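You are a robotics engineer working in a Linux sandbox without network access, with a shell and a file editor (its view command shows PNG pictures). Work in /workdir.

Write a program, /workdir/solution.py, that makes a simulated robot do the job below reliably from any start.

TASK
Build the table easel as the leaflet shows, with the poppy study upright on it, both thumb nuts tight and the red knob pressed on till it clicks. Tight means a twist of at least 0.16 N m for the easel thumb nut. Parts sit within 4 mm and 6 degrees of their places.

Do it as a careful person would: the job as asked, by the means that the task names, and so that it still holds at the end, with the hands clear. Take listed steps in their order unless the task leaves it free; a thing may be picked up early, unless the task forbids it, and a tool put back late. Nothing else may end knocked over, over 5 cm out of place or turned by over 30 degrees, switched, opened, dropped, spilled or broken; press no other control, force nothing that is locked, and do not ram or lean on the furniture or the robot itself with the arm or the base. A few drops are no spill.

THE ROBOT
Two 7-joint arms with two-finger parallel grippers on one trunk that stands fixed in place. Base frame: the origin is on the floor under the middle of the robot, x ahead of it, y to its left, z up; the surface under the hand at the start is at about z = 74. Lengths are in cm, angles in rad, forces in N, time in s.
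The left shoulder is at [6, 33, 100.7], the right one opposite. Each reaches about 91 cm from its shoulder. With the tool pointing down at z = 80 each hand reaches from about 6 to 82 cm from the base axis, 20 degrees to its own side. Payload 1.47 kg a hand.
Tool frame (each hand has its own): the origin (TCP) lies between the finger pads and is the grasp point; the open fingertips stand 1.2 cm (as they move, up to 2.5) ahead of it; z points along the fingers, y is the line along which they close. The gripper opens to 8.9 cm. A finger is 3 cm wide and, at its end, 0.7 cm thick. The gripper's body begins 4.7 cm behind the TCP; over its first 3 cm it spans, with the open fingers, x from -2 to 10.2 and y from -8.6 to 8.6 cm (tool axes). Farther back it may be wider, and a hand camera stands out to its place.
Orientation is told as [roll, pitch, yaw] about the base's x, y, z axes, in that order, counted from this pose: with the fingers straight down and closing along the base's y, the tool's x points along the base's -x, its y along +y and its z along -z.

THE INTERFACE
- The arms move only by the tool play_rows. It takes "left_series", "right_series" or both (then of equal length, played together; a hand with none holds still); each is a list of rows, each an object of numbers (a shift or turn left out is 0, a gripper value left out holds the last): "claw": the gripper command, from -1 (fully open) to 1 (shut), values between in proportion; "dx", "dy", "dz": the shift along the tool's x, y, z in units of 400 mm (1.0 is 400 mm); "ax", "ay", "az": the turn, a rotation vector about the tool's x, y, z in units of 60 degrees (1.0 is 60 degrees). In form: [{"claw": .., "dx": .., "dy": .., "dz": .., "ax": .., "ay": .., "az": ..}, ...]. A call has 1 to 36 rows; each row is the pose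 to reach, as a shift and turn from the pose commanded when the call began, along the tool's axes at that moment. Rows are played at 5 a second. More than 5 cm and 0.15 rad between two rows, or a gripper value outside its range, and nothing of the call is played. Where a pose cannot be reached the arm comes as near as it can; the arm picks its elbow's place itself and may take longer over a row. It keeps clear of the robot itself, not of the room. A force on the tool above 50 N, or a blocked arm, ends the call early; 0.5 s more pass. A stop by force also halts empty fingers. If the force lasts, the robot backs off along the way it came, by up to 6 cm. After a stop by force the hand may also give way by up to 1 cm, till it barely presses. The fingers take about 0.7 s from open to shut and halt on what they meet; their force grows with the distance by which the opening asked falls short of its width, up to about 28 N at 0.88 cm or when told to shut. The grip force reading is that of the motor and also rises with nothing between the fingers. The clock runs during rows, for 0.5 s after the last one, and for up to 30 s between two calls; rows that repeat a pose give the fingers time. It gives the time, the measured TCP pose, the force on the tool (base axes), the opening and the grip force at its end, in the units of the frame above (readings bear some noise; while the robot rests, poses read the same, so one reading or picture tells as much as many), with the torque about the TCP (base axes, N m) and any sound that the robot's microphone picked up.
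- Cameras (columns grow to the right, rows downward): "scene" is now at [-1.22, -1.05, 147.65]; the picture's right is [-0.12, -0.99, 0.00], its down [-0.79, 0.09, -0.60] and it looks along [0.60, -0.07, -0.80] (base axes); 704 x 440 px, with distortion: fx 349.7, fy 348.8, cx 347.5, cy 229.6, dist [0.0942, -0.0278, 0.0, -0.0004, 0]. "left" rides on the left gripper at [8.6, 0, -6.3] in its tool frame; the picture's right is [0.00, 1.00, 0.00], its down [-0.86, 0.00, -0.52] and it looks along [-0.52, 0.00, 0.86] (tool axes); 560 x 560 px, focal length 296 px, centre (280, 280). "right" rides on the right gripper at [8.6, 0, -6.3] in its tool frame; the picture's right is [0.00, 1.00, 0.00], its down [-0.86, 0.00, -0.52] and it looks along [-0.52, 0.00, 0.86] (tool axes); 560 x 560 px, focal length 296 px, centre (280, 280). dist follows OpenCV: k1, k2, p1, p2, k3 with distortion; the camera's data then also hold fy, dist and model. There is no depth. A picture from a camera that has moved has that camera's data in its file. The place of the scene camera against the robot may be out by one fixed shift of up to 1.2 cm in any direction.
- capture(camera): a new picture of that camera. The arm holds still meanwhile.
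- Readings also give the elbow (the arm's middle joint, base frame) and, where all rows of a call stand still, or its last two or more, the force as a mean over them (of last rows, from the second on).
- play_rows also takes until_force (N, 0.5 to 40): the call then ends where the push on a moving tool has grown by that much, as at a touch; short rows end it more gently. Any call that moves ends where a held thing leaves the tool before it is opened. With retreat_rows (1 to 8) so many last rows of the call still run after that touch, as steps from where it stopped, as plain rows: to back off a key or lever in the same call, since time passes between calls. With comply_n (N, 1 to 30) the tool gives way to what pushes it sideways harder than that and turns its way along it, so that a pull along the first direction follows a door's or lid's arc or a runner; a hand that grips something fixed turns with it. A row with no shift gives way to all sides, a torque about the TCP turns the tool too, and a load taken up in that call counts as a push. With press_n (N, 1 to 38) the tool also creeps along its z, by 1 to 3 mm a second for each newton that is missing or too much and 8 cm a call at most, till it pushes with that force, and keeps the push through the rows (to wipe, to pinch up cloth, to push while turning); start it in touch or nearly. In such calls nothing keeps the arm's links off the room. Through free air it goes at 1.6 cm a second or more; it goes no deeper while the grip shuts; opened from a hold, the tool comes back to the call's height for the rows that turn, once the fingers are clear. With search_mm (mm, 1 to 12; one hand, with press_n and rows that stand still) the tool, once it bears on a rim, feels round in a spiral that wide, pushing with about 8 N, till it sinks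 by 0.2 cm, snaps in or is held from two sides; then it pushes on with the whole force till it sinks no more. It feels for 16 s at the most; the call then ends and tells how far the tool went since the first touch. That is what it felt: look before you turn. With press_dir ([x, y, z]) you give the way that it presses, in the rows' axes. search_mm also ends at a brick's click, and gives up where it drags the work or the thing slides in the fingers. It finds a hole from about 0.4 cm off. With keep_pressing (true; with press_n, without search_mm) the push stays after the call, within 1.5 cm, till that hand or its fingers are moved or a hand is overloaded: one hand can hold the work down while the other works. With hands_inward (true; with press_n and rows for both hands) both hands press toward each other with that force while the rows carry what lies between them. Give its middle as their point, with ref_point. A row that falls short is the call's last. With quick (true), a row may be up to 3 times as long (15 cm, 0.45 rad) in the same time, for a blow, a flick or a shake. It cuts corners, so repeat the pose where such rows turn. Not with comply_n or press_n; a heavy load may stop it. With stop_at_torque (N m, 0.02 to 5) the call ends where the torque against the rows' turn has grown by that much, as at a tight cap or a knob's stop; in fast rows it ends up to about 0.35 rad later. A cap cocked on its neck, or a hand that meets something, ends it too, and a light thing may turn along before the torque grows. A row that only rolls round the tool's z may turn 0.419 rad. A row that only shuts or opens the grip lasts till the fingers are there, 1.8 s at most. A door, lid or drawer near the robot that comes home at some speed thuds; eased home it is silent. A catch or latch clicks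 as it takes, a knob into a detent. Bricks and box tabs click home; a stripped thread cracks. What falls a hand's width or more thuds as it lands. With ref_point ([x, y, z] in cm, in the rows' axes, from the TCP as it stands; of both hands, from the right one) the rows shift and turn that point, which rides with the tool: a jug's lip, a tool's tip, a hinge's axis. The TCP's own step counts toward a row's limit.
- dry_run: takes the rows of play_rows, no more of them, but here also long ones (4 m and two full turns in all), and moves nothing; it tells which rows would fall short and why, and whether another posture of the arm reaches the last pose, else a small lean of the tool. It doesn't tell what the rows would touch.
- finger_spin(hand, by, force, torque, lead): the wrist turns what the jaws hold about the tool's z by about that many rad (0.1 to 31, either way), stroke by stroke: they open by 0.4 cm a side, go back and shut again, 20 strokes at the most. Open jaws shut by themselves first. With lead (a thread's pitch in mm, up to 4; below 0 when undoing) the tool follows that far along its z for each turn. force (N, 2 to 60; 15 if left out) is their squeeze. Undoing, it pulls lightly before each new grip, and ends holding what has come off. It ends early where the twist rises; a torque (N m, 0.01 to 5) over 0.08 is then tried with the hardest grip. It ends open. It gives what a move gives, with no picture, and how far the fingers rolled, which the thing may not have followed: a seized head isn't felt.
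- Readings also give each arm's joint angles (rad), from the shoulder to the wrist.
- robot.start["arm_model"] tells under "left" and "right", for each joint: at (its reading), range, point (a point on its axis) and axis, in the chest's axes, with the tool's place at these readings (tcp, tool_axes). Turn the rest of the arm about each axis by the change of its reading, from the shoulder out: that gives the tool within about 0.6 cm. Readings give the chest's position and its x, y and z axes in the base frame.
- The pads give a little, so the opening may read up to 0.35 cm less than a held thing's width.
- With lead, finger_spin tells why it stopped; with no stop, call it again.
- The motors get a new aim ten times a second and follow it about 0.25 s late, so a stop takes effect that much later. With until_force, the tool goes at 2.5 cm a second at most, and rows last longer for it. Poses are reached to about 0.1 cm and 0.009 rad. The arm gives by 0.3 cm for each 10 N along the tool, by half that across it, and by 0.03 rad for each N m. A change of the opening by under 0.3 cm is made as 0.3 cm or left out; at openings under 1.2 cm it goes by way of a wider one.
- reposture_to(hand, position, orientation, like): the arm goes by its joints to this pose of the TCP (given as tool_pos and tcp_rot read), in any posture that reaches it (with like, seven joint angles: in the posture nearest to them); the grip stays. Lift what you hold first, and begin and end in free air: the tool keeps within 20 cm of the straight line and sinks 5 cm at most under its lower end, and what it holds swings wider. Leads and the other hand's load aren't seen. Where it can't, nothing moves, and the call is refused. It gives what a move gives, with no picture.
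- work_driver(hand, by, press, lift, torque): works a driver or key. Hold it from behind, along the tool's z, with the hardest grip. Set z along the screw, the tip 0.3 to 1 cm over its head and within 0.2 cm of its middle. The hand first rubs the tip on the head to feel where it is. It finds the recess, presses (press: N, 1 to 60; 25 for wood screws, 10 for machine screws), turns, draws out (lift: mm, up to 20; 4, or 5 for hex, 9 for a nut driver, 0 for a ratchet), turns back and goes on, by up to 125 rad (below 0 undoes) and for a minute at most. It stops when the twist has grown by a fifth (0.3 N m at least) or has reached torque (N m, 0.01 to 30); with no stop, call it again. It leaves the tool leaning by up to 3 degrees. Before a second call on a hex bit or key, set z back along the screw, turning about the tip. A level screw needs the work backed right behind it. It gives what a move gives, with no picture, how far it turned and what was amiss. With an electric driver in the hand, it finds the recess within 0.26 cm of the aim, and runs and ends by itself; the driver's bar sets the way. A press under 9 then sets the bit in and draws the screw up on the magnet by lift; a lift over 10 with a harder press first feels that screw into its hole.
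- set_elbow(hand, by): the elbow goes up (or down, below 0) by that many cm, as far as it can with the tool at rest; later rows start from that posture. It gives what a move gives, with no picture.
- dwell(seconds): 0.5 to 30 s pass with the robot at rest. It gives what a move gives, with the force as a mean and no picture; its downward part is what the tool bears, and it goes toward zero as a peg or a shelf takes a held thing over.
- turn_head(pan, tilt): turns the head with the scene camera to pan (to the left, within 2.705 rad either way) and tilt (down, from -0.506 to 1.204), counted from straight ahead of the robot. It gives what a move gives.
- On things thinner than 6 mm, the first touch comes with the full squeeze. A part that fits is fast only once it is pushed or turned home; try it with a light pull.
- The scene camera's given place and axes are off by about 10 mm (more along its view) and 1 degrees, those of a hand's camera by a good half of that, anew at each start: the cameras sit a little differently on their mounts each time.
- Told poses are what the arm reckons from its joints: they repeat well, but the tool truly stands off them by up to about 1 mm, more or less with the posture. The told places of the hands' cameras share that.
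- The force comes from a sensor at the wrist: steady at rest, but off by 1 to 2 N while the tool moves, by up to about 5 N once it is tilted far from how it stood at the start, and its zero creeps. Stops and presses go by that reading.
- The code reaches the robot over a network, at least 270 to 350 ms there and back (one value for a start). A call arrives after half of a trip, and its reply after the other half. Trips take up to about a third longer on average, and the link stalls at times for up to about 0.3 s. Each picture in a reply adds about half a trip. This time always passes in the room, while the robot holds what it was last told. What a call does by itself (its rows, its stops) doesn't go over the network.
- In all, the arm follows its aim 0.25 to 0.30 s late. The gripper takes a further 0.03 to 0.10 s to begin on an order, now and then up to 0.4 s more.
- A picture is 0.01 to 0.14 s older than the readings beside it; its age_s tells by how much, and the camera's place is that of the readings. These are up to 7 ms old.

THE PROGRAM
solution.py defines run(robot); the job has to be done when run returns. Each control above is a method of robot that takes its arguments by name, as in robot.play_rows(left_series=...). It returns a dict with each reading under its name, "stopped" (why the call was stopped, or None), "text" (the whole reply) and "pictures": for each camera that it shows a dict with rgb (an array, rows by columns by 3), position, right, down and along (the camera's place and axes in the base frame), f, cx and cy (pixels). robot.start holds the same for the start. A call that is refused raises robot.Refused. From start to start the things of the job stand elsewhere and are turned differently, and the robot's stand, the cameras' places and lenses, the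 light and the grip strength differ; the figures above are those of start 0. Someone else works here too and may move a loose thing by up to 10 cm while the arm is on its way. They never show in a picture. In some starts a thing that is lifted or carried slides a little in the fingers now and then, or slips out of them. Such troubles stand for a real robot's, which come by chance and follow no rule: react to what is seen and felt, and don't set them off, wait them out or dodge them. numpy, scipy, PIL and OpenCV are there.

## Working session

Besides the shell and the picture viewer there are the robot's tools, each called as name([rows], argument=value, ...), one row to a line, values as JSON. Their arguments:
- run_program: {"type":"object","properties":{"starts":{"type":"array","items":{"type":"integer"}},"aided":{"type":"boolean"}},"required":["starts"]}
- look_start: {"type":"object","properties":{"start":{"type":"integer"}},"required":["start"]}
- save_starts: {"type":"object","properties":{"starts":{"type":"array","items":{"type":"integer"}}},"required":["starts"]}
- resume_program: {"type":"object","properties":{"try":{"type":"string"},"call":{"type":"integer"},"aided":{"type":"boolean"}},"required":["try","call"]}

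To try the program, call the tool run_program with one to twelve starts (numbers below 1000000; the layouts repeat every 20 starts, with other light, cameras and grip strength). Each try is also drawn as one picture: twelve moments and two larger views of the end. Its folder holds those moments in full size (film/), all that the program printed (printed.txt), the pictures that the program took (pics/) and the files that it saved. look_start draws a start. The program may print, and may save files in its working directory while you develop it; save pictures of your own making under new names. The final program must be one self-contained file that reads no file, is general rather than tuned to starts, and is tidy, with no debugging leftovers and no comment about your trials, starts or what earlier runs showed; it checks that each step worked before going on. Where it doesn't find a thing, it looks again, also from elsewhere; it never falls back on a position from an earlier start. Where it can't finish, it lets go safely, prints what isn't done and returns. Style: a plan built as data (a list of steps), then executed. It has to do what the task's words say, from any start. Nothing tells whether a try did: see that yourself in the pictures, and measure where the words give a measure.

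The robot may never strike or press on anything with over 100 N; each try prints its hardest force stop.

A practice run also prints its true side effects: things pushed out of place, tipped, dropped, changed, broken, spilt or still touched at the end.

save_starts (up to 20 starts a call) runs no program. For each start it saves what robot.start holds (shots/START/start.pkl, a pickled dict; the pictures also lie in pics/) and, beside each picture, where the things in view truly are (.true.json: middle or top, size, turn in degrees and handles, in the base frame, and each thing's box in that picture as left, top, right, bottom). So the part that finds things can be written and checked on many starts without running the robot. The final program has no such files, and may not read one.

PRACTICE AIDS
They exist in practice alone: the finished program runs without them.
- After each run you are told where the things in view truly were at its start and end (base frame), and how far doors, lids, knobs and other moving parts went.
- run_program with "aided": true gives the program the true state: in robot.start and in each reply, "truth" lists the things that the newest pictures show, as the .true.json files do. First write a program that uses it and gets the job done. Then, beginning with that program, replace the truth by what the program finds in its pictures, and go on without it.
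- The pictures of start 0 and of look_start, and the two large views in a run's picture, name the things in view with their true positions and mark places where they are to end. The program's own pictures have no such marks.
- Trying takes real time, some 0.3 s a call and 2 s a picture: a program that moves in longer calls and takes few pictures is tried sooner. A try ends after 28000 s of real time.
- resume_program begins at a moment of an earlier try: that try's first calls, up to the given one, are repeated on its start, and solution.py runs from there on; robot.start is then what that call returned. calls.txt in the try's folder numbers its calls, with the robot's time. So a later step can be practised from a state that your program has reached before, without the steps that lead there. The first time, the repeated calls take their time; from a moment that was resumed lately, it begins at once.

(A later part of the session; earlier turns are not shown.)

```bash
cd /workdir && wc -l src/*.py && cat src/j_build.py
```

```text
   186 src/a_math.py
   140 src/b_shapes.py
    30 src/c_hand.py
   278 src/d_vision.py
   233 src/e_arm.py
   300 src/f_parts.py
   393 src/g_scene.py
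   266 src/h_motion.py
   333 src/i_handle.py
   641 src/j_build.py
  2800 total
# ---------------------------------------------------------------------------- the plan

@dataclass(eq=False)
class Step:
    """One step of the leaflet.

    seat: the part's pose on the base. approach: where it comes from, in the base's axes.
    gates: the holes or posts that it meets on the way, each as a list of (point on the part,
    name of an earlier step, point on that step's part). finish: the Builder method that brings it
    home through the last gate. way: its direction of travel, in its own axes. beyond: how far past
    its seat it is pushed to make sure that it bears; below 0 it is let go that much short of it.
    peek: a place beside the first gate from which the part hides nothing. otherwise: another way
    to the same end.
    """
    name: str
    kind: str
    seat: np.ndarray = None
    approach: tuple = ()
    gates: tuple = ()
    finish: str = "push_home"
    way: tuple = (0, 0, -1)
    beyond: float = 0.4
    peek: tuple = ()
    otherwise: "Step" = None


FOOT = 0.8           # height of the feet of everything that stands in the base
THREAD_PITCH = 1.0   # mm
NUT_TORQUE = 0.22    # N m, with a margin over the 0.16 that counts as tight
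HOPELESS = 50        # the cost of a step that no hand can do
O = (0, 0, 0)
SIDES = (("right", 7.5), ("left", -7.5))


def pin_step(side, x, face, otherwise=None):
    """A pin that goes into an upright from the front (face -1) or from the back (face 1)."""
    return Step(f"{side} pin", "pin", shift(x, 2, FOOT + 5.6) @ HALF_TURN[face > 0],
                (0, 6.4 * face, 0), [[((0, 2.6, 0), f"{side} upright", (0, 0.8 * face, 5.63))]],
                way=(0, 1, 0), beyond=0, otherwise=otherwise)


PLAN = [
    Step("base", "base"),
    *(Step(f"{side} upright", "upright", shift(x, 2, FOOT), (0, 0, 5.2),
           [[(O, "base", (x, 2, 2.8))]]) for side, x in SIDES),
    *(Step(f"{side} brace", "brace", shift(x, 4.825, FOOT), (0, 1.8, 5),
           [[((0, 0.225, 0), "base", (x, 5.05, 2.8))]]) for side, x in SIDES),
    *(pin_step(side, x, -1, pin_step(side, x, 1)) for side, x in SIDES),
    Step("ledge", "ledge", shift(0, 1.05, FOOT + 6), (0, 0, 16),
         [[((x, 0.95, 0), f"{side} upright", (0, 0, 17.3)) for side, x in SIDES]],
         beyond=-1.5, peek=(0, -3.5, 3.6)),
    Step("mast", "mast", shift(0, 2, FOOT), (0, 0, 10.7),
         [[(O, "ledge", (0, 0.95, 1.4))], [(O, "base", (0, 2, 2.8))]]),
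    Step("cross rail", "rail", shift(0, 2, FOOT + 17.3), (0, 0, 9.3),
         [[(O, "mast", (0, 0, 23.6))],
          [((x, 0, 0), f"{side} upright", (0, 0, 19.7)) for side, x in SIDES]], peek=(0, -3, 2)),
    *(Step(f"{side} washer", "washer", shift(x, 2, FOOT + 18.5), (0, 0, 4),
           [[(O, f"{side} upright", (0, 0, 19.7))]], beyond=-0.45) for side, x in SIDES),
    *(Step(f"{side} thumb nut", "nut", shift(x, 2, FOOT + 18.8), (0, 0, 4),
           [[(O, f"{side} upright", (0, 0, 19.7))]], "screw_down") for side, x in SIDES),
    Step("poppy study", "study", shift(0, -0.62, FOOT + 7.42) @ turn(X, -0.08), (0, -2, 4),
         [[(O, "ledge", (0, -1.65, 2.2))]]),
    Step("top clamp", "clamp", shift(0, 1.5, FOOT + 20.5), (0, 0, 6.2),
         [[((0, 0.5, 0.6), "mast", (0, 0, 23.6))]]),
    Step("red knob", "knob", shift(0, 2, FOOT + 23.6), (0, 0, 3.6),
         [[(O, "mast", (0, 0, 24.4))]], "click_on"),
    Step("water pot", "pot", shift(-7, -5, FOOT), (0, -1, 5), [[(O, "base", (-7, -5, 2.8))]]),
    Step("brush beaker", "beaker", shift(7, -5, FOOT), (0, -1, 5), [[(O, "base", (7, -5, 2.8))]]),
]


# ---------------------------------------------------------------------------- building

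def flat(x, y, yaw):
    """A pose on the table, or an array of them."""
    T = np.tile(SAME, np.shape(x) + (1, 1))
    T[..., :3, :3] = Rotation.from_rotvec(np.multiply.outer(yaw, Z)).as_matrix()
    T[..., 0, 3], T[..., 1, 3], T[..., 2, 3] = x, y, TABLE
    return T


class Thrust:
    """A held part on its way through a gate. Depths count from the gate's mouth."""
    STANDOFF = -0.45
    INSIDE = 0.35

    def __init__(self, arm, at_gate, way):
        self.arm, self.at_gate, self.way = arm, at_gate, way

    def depth(self, tool=None):
        return ((self.arm.tool if tool is None else tool) - self.at_gate)[:3, 3] @ self.way

    def past(self, depth):
        return self.depth() > depth or self.arm.clicked

    def at(self, depth, line):
        """The tool's pose at a depth, on the line through another pose."""
        return pose((depth - self.depth(line)) * self.way) @ line

    def push(self, depth, force, step=0.1, line=None):
        """Goes on to a depth, on its own line or another, unless the push grows by force."""
        line = self.arm.aim if line is None else line
        self.arm.move(self.at(self.depth(), line), self.at(depth, line), step=step, until_force=force)
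        LOG("pushed", round(self.depth(), 2), "of", round(depth, 2))
        return self.depth()

    def probe(self, depth, enough, force, radii, line, step=0.1):
        """Backs off and pushes again, on lines round the given one, till it gets deep enough."""
        side = unit(np.cross(self.way, (1, 2, 3)))
        for radius in radii:
            for angle in np.linspace(0, 2 * PI, int(45 * radius) + 1, endpoint=False):
                if self.past(enough):
                    return
                self.arm.move(self.at(self.depth() - 0.3, self.arm.aim))
                self.push(depth, force, step, pose(radius * moved(turn(self.way, angle), side)) @ line)

    def enter(self, rubbing):
        """Gets the part in. If the rim stops it, it rubs or hops round till it finds the hole."""
        if 0.1 < self.push(0.6, 3, line=self.at_gate) < 0.5:
            self.push(0.7, 4)
        if not rubbing:
            self.probe(0.6, self.INSIDE, 3, (0.12, 0.24), self.at_gate)
        elif not self.past(self.INSIDE):
            self.arm.press(self.way, 8, search_mm=3)
            LOG("felt", self.arm.tool[:3, 3] - self.at_gate[:3, 3])
        return self.past(self.INSIDE)

    def slide(self, depth, enough, force, step=0.1):
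        """Pushes on to a depth. A part that binds too soon is pushed harder if the table backs
        that, and then eased this way and that."""
        if not self.past(depth - 0.05):
            self.push(depth, force, step)
        if not self.past(enough):
            self.push(depth, force * (1 + abs(self.way[2])), step)
        self.probe(depth, enough, force, [0.08], self.arm.aim, step)
        return self.past(enough - 0.3)


class Builder(Handler):
    """Carries out the steps of the plan."""
    WORK_ROOM = Boxes.of(((-16, -20, 0), (16, 14, 9)))

    def __init__(self, robot):
        super().__init__(robot, Scene())
        self.built = {}
        self.site = None
        self.scene.base.seat = SAME

    # ---- the base is turned side-on to the robot, so that one hand has each of its faces

    def base_tracks(self, goals):
        """Ways for the base to the goals, as rows of (x, y, yaw), each with a cost."""
        T = self.scene.base.T
        start, share = np.r_[T[:2, 3], yaw_of(T)], np.linspace(0, 1, 9)[1:, None]
        for goal in goals:
            for dx, dy, turned in [(None, None, 0.5), (0, 5, 0), (0, -5, 0)] + list(
                    itertools.product((-8, -4), (-4, 0, 4), (0, 0.3))):
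                via = (start + goal) / 2 if dx is None else start + (dx, dy, turned * (goal - start)[2])
                length = np.linalg.norm((via - start)[:2]) + np.linalg.norm((goal - via)[:2])
                yield (0.05 * length + 0.3 * (dx is not None),
                       np.vstack([start + share * (via - start), via + share * (goal - via)]))

    def best_tracks(self, goals):
        """For each goal the way that disturbs the fewest parts and no fixture, and its cost."""
        scene, base = self.scene, self.scene.base
        costs, tracks = map(np.array, zip(*self.base_tracks(goals)))
        swept = base.shape.hull.at(flat(*tracks.reshape(-1, 3).T))
        for thing in scene.known([base] + scene.riders()):
            boxes = thing.shape.body.at(thing.T)
            now = base.shape.hull.at(base.T).clearance(boxes)[0]
            gaps = swept.clearance(boxes, 2).reshape(len(tracks), -1)
            costs += (gaps.min(1) < min(1.0, now - 0.2)) * (3 if thing in scene.movable() else 100)
        overhang = scene.near_edge - (swept.middle - swept.extent())[:, 0].reshape(len(tracks), -1)
        costs += 100 * (overhang[:, -1] > -0.5)
        best = costs.reshape(len(goals), -1).argmin(1) + np.arange(len(goals)) * len(costs) // len(goals)
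        return tracks[best], costs[best]

    def stages(self, base):
        """The steps that remain, each with what is then in the way if the base has this pose:
        the fixtures and the easel so far."""
        scene, easel = self.scene, self.scene.base.shape.hull.at(base)
        gone = scene.movable() + [scene.base]
        for step in PLAN[1:]:
            gone = gone + scene.every(step.kind)
            if step.name not in self.built:
                yield step, scene.boxes(gone) + easel
            easel += KINDS[step.kind].shape.hull.at(base @ step.seat)

    def rehearse(self, site):
        """How awkward the remaining steps would be for the arms with the base at a site."""
        costs = [self.easiest(step, flat(*site), boxes)[0] for step, boxes in self.stages(flat(*site))]
        LOG("rehearsed", site, round(sum(costs), 1), np.round(costs, 1))
        return sum(costs)

    def make_room(self):
        """Moves the parts that would be much harder to take up once the easel stands beside them."""
        stages = [(step.kind, boxes) for step, boxes in self.stages(self.scene.base.T)]
        for thing in self.scene.movable():
            kind, parts = thing.kind, thing.T @ np.array(thing.kind.turns)
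            if thing.shape.hull.at(thing.T).touch(self.work_room):
                now, then = (min((s.cost for s in self.stances(self.wishes(kind), parts, thing.exit, boxes)),
                                 default=HOPELESS) for boxes in (stages[0][1], dict(stages)[kind.name]))
                if then > now + 2.5:
                    LOG("making room", kind.name, now, then)
                    self.shift_thing(thing, self.work_room)

    def choose_site(self):
        """A place for the base at which the hands can do every step."""
        sites = np.array(list(itertools.product(np.arange(44, 60, 2.5), np.arange(-16, 9, 3.0),
                                                (-0.3, -0.15, 0, 0.15, 0.3))))
        costs = self.best_tracks(sites)[1]
        promise, tried = costs + (((sites - (51, -6, 0)) / (6, 7, 0.25)) ** 2).sum(1), []
        while promise.min() < 100 and len(tried) < (4 if min(tried, default=[99])[0] < HOPELESS else 14):
            k = promise.argmin()
            tried.append((costs[k] + self.rehearse(sites[k]), k))
            promise += 4 * np.exp(-(((sites - sites[k]) / (3, 3.5, 0.18)) ** 2).sum(1))
        if not tried:
            raise Trouble("there is no room to turn the base")
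        return sites[min(tried)[1]]

    def drag(self, track):
        """Drags the base along as much of the track as one grip allows."""
        base, options = self.scene.base, []
        obstacles = self.scene.room() + self.scene.boxes([base] + self.scene.riders())
        for stance in self.picks(base, self.wishes(base.kind)):
            linkage, tools = stance.arm.linkage, track @ stance.grip.T
            hand = hand_boxes(stance.grip.width + 2 * stance.grip.play)
            gaps = hand.gaps(tools, obstacles)
            q, count = linkage.follow(stance.q[None], stance.T[None])[0], 0
            for tool, room in zip(tools, gaps):
                q, reached = linkage.follow(q, tool[None], 5)
                if (not reached[0] or room < 0.4 or linkage.strain(q)[0][0] > 2
                        or linkage.links(q).touch(obstacles, 1.5)):
                    break
                count += 1
            options.append((stance.cost - 5 * count / len(track), count, stance))
        _, count, stance = min([o for o in options if o[1]] or [(0, 0, None)], key=lambda o: o[0])
        if not count:
            raise Trouble("no hand can get at the base")
        arm = stance.arm
        swept = hand_boxes(WIDE_OPEN).at(track[:count] @ stance.grip.T)
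        if self.other(arm).boxes().touch(swept.grown(12)):
            self.retire(self.other(arm), swept.grown(6))
        if self.grasp(base, stance):
            LOG("drag", count, "of", len(track))
            try:
                lifted = [pose(0.12 * Z) @ T @ inv(base.local) for T in track[:count]]
                arm.play(arm.path(pose(0.12 * Z) @ arm.aim, *lifted, step=1.8)
                         + [pose(-0.12 * Z) @ lifted[-1]])
            finally:
                T = arm.tool @ inv(stance.grip.T)
                base.set(flat(*T[:2, 3], yaw_of(T)))
                self.let_go(arm)
            arm.move(pose(base.LIFT / 2) @ arm.aim)
            self.spread(arm)
            if not self.scene.confirms(self.look(arm), base):
                self.relocate(base, base.T[:3, 3])

    def base_serves(self, step):
        """Whether the base is at its site, or near enough to it for a step."""
        scene, off = self.scene, np.array(gap(self.scene.base.T, flat(*self.site)))
        return (off < (1.2, 0.08)).all() or (
            (off < (3, 0.2)).all() and step.seat is not None
            and self.easiest(step, scene.base.T, scene.boxes(scene.loose()))[0] < HOPELESS)

    def place_base(self, step):
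        """Brings the base to its site, or back there if it has strayed."""
        base = self.scene.base
        if self.site is None:
            self.site = self.choose_site()
            self.work_room = self.WORK_ROOM.at(flat(*self.site))
        for _ in range(7):
            if self.base_serves(step):
                return
            for arm in self.arms:
                self.empty_hand(arm)
            tracks, costs = self.best_tracks([self.site])
            LOG("base track", costs[0], tracks[0][[7, 15]])
            if costs[0] > 100:
                self.site = None
                raise Trouble("the base's way is blocked")
            self.clear(base.shape.hull.grown(0.75).at(flat(*tracks[0].T)))
            self.drag(flat(*tracks[0].T))
        raise Trouble("the base could not be turned")

    # ---- fetching a part

    def seatings(self, step, wishes, base, things):
        """Stances for putting a part in its place. An arm that reaches round to the other arm's
        side of the easel leaves that little room to watch from."""
        seat = base @ step.seat @ pose(min(step.beyond, 0) * np.array(step.way))
        found = self.stances(wishes, [seat @ T for T in KINDS[step.kind].turns],
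< truncated lines 305-353 >
...               self.clear(blocked[0].sweep().grown(1.2))
            elif arm:
                LOG("regrip", kind.name)
                self.regrip(arm, finals)
            else:
                options = [(s.cost + finals[s.arm, s.grip], thing, s)
                           for thing in things for s in self.picks(thing, finals)]
                if options:
                    self.take(*min(options, key=lambda option: option[0])[1:])
                else:
                    LOG("relay", kind.name)
                    self.take_up(things[0], finals)
        raise Trouble(f"no {kind.name} could be taken up in a way that serves")

    # ---- lining it up by sight

    def gate_pose(self, step, gate):
        """The pose in which the part just meets a gate: square to the base, or to two posts."""
        hosts = [self.built[name].T for _, name, _ in gate]
        own = np.array([point for point, _, _ in gate], float)
        theirs = np.array([moved(T, point) for T, (_, _, point) in zip(hosts, gate)])
        axes = (self.scene.base.T @ step.seat)[:3, :3]
        if len(gate) > 1:
            up = unit(np.mean(hosts, 0)[:3, 2])
            back = unit(np.cross(up, theirs[0] - theirs[1]))
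            axes = np.column_stack([np.cross(back, up), back, up])
        return pose(theirs.mean(0) - axes @ own.mean(0), axes)

    def hosts(self, gate):
        return list({self.built[name]: None for name in [n for _, n, _ in gate] + ["base"]})

    def blindness(self, tools, subjects, points, way):
        """How far, in cm, cameras on hands at these poses leave the part's place against its
        hosts in doubt, across its way. Subjects are (shape, pose), the part first."""
        fixed = Boxes.join(shape.core.at(T) for shape, T in subjects) + self.scene.boxes(
            [arm.load for arm in self.arms if arm.load], "core")
        hands = Boxes.join(hand_boxes(opening).at(tool)[:-3] for tool, opening in tools)
        total = np.tile(np.eye(3) / 0.3 ** 2, (len(points), 1, 1))
        for tool, _ in tools:
            camera = tool @ CAMERA
            eye, known = camera[:3, 3], np.tile(np.eye(3), (2, len(points), 1, 1))
            for k, (shape, T) in enumerate(subjects):
                edge, tangents = shape.outline(moved(inv(T), eye), 0.03)
                edge, tangents = moved(T, edge), tangents @ T[:3, :3].T
                local = moved(inv(camera), edge)
                keep = (abs(local[:, :2]).max(1) < 0.85 * local[:, 2]) & ~(fixed + hands).hide(edge, eye)
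                pull = unit(np.cross(tangents, edge - eye)) * 500 / np.linalg.norm(local, axis=1)[:, None]
                near = keep / (1 + (np.linalg.norm(edge - points[:, None], axis=2) / 3.5) ** 2)
                known[min(k, 1)] += np.einsum("pn,ni,nj->pij", near, pull, pull)
            depth = 0.012 * (points - eye)
            total += np.linalg.inv(np.linalg.inv(known).sum(0) + depth[:, None] * depth[..., None])
        across = np.eye(3) - 0.9 * np.outer(way, way)
        return np.sqrt(np.einsum("ij,pji->p", across, np.linalg.inv(total)).max())

    def watch(self, step, gate, stance):
        """Brings the free hand's camera to where it best sees the part meet the gate."""
        arm, watcher = stance.arm, self.other(stance.arm)
        meeting = self.gate_pose(step, gate)
        way = meeting[:3, :3] @ step.way
        part = pose(Thrust.STANDOFF * way) @ meeting
        holder = part @ arm.load.kind.turns[stance.tag] @ inv(arm.load.local)
        points = moved(meeting, [point for point, _, _ in gate])
        subjects = [(arm.load.shape, part)] + [(host.shape, host.T) for host in self.hosts(gate)]
        taken = stance.sweep() + arm.boxes() + arm.load.shape.hull.at(part)
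        spread = np.ptp(points, axis=0).max()

        def flaw(tool):
            return 40 * self.blindness([(holder, arm.opening), (tool, WIDE_OPEN)], subjects, points, way)

        if not self.take_viewpoint(watcher, points.mean(0), taken, flaw,
                                   reach=(14 + spread / 4, 24 + spread / 4)):
            self.retire(watcher, taken)

    def sight(self, step, gate, stance, earlier=()):
        """Measures the part against a gate. Gives the thrust that takes it through, how far it is
        off that line in cm and rad, and the sightings of the gate's hosts."""
        arm, own = stance.arm, [point for point, _, _ in gate]
        seen = self.check_load(arm, *self.hosts(gate), earlier=earlier)
        meeting = self.gate_pose(step, gate)
        part = arm.load.T @ inv(arm.load.kind.turns[stance.tag])
        thrust = Thrust(arm, meeting @ inv(part) @ arm.tool, meeting[:3, :3] @ step.way)
        aside = np.linalg.norm(np.cross(moved(inv(meeting) @ part, own) - own, step.way), axis=1)
        LOG("line up", (moved(inv(meeting) @ part, own) - own).round(3).tolist(), to_twist(inv(meeting) @ part)[3:])
        return thrust, np.array([aside.max(), gap(meeting, part)[1]]), seen

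    def line_up(self, step, gate, stance):
        """Brings the part to just before a gate and gives its thrust through that."""
        arm, earlier = stance.arm, []
        if step.peek and gate is step.gates[0]:
            part = arm.load.T @ inv(arm.load.kind.turns[stance.tag])
            goal = self.gate_pose(step, gate) @ pose(step.peek) @ inv(part) @ arm.tool
            arm.move(pose(max(goal[2, 3] - arm.aim[2, 3], 0) * Z) @ arm.aim, goal, step=2)
        for attempt in range(7):
            thrust, off, seen = self.sight(step, gate, stance, earlier)
            earlier = earlier or seen
            if ((off < np.array((0.11, 0.025)) * (1 + 0.19 * attempt)).all()
                    and abs(thrust.depth() - thrust.STANDOFF) < 0.3):
                return thrust
            if thrust.depth() > thrust.STANDOFF + 0.2:
                thrust.push(thrust.STANDOFF, 8, 0.5)
            thrust.push(thrust.STANDOFF, 6, 0.5, thrust.at_gate)
        raise Trouble(f"the {step.kind} cannot be lined up")

    # ---- bringing it home by feel

    def enter(self, step, gate, stance):
        """Gets the part into a gate and gives its thrust. Rubbing suits the firm base; the other
        parts stand loose and would be dragged along by it. A level push that misses the hole only
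        shoves the easel along, so it is checked by sight."""
        for attempt in range(3):
            self.watch(step, gate, stance)
            thrust = self.line_up(step, gate, stance)
            inside = thrust.enter(step.way[2] != 0 and (gate[0][1] == "base") != (attempt == 1))
            if inside and not step.way[2]:
                thrust.push(1.0, 4)
                thrust = self.sight(step, gate, stance)[0]
                inside = thrust.past(0.55)
            if inside:
                return thrust
            thrust.push(thrust.STANDOFF, 10, 0.3)
        raise Trouble(f"the {step.kind} does not go in")

    def push_home(self, step, stance):
        """Slides the part through its last gate to its seat."""
        point, name, host_point = step.gates[-1][0]
        travel = moved(step.seat, point) - moved(self.built[name].seat, host_point)
        home = travel @ step.seat[:3, :3] @ step.way + min(step.beyond, 0)
        thrust = self.enter(step, step.gates[-1], stance)
        if not ((home < thrust.depth() + 0.9 or thrust.slide(home - 0.5, home - 0.7, 5, 0.35))
                and thrust.slide(home + max(step.beyond, 0), home - 0.25, 4)):
            raise Trouble(f"the {step.kind} is stuck on its way")
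        LOG("left", home - thrust.depth())

    def screw_down(self, step, stance):
        """Sets the nut on its stud and turns it till it is tight."""
        arm, nut = stance.arm, stance.arm.load
        self.watch(step, step.gates[-1], stance)
        thrust = self.line_up(step, step.gates[-1], stance)
        if thrust.push(0.8, 3, line=thrust.at_gate) > 0.68:
            raise Trouble("the nut does not meet its stud")
        for _ in range(4):
            arm.command("finger_spin", hand=arm.side, by=31, lead=THREAD_PITCH, torque=NUT_TORQUE)
            arm.aim = arm.tool
            LOG("SPIN", arm.tool[:3, 3], arm.reply.get("fingers rolled"), arm.reply.get("strokes"), arm.reply.get("heard"))
            if "torque asked for" in (arm.reply["stopped"] or ""):
                return
            if "nothing" in (arm.reply["stopped"] or ""):
                break
        nut.set(step.seat, self.scene.base, step.seat)
        self.let_go(arm)
        if self.examine(step, nut):
            raise Impasse("the nut does not get tight")
        raise Trouble("the nut did not catch on its thread")

    def click_on(self, step, stance):
        """Presses the knob on, harder each time, till it is heard to click."""
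        thrust = self.enter(step, step.gates[-1], stance)
        for force in (20, 30):
            if not stance.arm.clicked:
                thrust.push(2.2, force, 0.15)
                LOG("CLICK", stance.arm.tool[:3, 3], stance.arm.force, stance.arm.reply.get("heard"))
        if not stance.arm.clicked:
            raise Trouble("the knob does not click")

    def put_in(self, step):
        """Fetches the step's part, puts it in its place and lets go; gives the part."""
        if step.otherwise:
            step = self.easiest(step, self.scene.base.T, self.scene.boxes(self.scene.loose()))[1]
        stance = self.fetch(step)
        arm, thing = stance.arm, stance.arm.load
        LOG("seating", arm.side, round(stance.cost, 2), step.approach)
        self.travel(arm, stance.hover, stance.q, stance.sweep())
        arm.engaged = True
        try:
            for gate in step.gates[:-1]:
                self.enter(step, gate, stance).slide(1.2, 0.9, 4)
            getattr(self, step.finish)(step, stance)
        except Trouble as trouble:
            LOG("TROUBLE in put_in", trouble)
            if not arm.load:
                raise
            way = (self.scene.base.T @ step.seat)[:3, :3] @ step.way
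            Thrust(arm, stance.hover, way).push(0, 15, 0.5)
            if self.still_holds(arm):
                raise
            finished = step.finish == "push_home"
        else:
            finished = True
        thing.set(step.seat, self.scene.base, step.seat)
        self.let_go(arm)
        self.spread(arm)
        if not self.examine(step, thing, finished):
            raise Trouble(f"the {step.kind} is not in its place")
        thing.seat, self.built[step.name] = step.seat, thing

    # ---- checking, and starting afresh

    def still_holds(self, arm):
        arm.play([arm.aim] * 3, 0)
        return arm.holds()

    def inspect(self, arm, thing):
        """A picture of a built-in part from a good place, if the arm can get to one."""
        base, middle = self.scene.base, moved(thing.T, thing.kind.middle)
        subjects = [(thing.shape, thing.T), (base.shape, base.T)]

        def flaw(tool):
            sight = unit((tool @ CAMERA)[:3, 3] - middle) @ thing.T[:3, :3]
            facing = max([sight @ normal for _, _, normal in thing.shape.marks], default=1)
            return (40 * self.blindness([(tool, WIDE_OPEN)], subjects, middle[None], 0 * Z)
                    + 10 * (facing < 0.4))

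        there = self.take_viewpoint(arm, middle, self.other(arm).boxes(), flaw)
        return self.look(arm) if there else []

    def check_base(self):
        """Finds the base anew unless both cameras' pictures agree with it; gives pictures."""
        base, views = self.scene.base, self.look(*self.arms)
        if not in_view(self.scene.sightings(base, views)) or self.scene.confirms(views, base):
            return views
        self.relocate(base, base.T[:3, 3])
        return self.look(*self.arms)

    def examine(self, step, thing, finished=True):
        """Tells whether a part that was let go at its seat sits there. If not, it counts as loose:
        where it was seen or, if it was not seen, in an unknown place."""
        scene, views, helpers = self.scene, self.check_base(), list(self.arms)
        while True:
            seen = scene.measure(views, [thing, scene.base])[0]
            share, home = support(seen), thing.kind.like(thing.local, step.seat, 0.4, 0.15)
            LOG("seated", step.name, to_twist(inv(step.seat) @ thing.local), "share", share, marked(seen), home)
            if share > 0.75 and home or not helpers:
                break
            thing.guess.T = thing.guess.nominal
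            views += self.inspect(helpers.pop(), thing)
        if share < 0.52:
            thing.guess, thing.carrier = None, None
            return False
        if share < 0.65:
            thing.guess.T, home = thing.guess.nominal, True
        if not (home and finished):
            way = (scene.base.T @ step.seat)[:3, :3] @ step.way
            thing.set(thing.T, level=False)
            thing.exit = way * min(scene.base.T[:3, :3] @ step.approach @ way, -6)
        return home and finished

    def recover(self, thorough):
        """Backs both hands off and finds out where things are after a mishap."""
        scene, near = self.scene, self.scene.base.T[:3, 3]
        for arm in self.arms:
            if arm.load and not self.still_holds(arm):
                near = arm.load.T[:3, 3]
                arm.load.guess, arm.load.carrier, arm.load = None, None, None
            arm.engaged = False
            self.withdraw(arm, 1.5)
            self.spread(arm)
        self.check_base()
        for thing in scene.things:
            if not thing.guess:
                self.relocate(thing, near)
        if thorough:
            scene.review(self.survey(), [])

    def do(self, step):
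        """Carries out a step, starting it afresh after a mishap."""
        reasons = []
        while len(reasons) < 6:
            try:
                if reasons:
                    self.recover(thorough=reasons[-1] in reasons[:-1] or "astray" in reasons[-1])
                self.place_base(step)
                if step.seat is None:
                    self.make_room()
                    self.built[step.name] = self.scene.base
                else:
                    self.put_in(step)
                return
            except Trouble as trouble:
                LOG("TROUBLE", trouble)
                reasons.append(str(trouble))
        raise Impasse(reasons[-1])

    def stand_down(self):
        """Sets down what the hands still hold and takes them clear of the work."""
        for action, arm in itertools.product((self.empty_hand, self.retire), self.arms):
            arm.engaged = False
            with contextlib.suppress(Trouble):
                action(arm)


def run(robot):
    builder = Builder(robot)
    try:
        builder.take_stock()
        for step in PLAN:
            builder.do(step)
    except (Trouble, Impasse) as reason:
        print(f"Stopped: {reason}.")
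    builder.stand_down()
    undone = [step.name for step in PLAN if step.name not in builder.built]
    print(f"Not done: {', '.join(undone)}." if undone else "The easel is built.")
```

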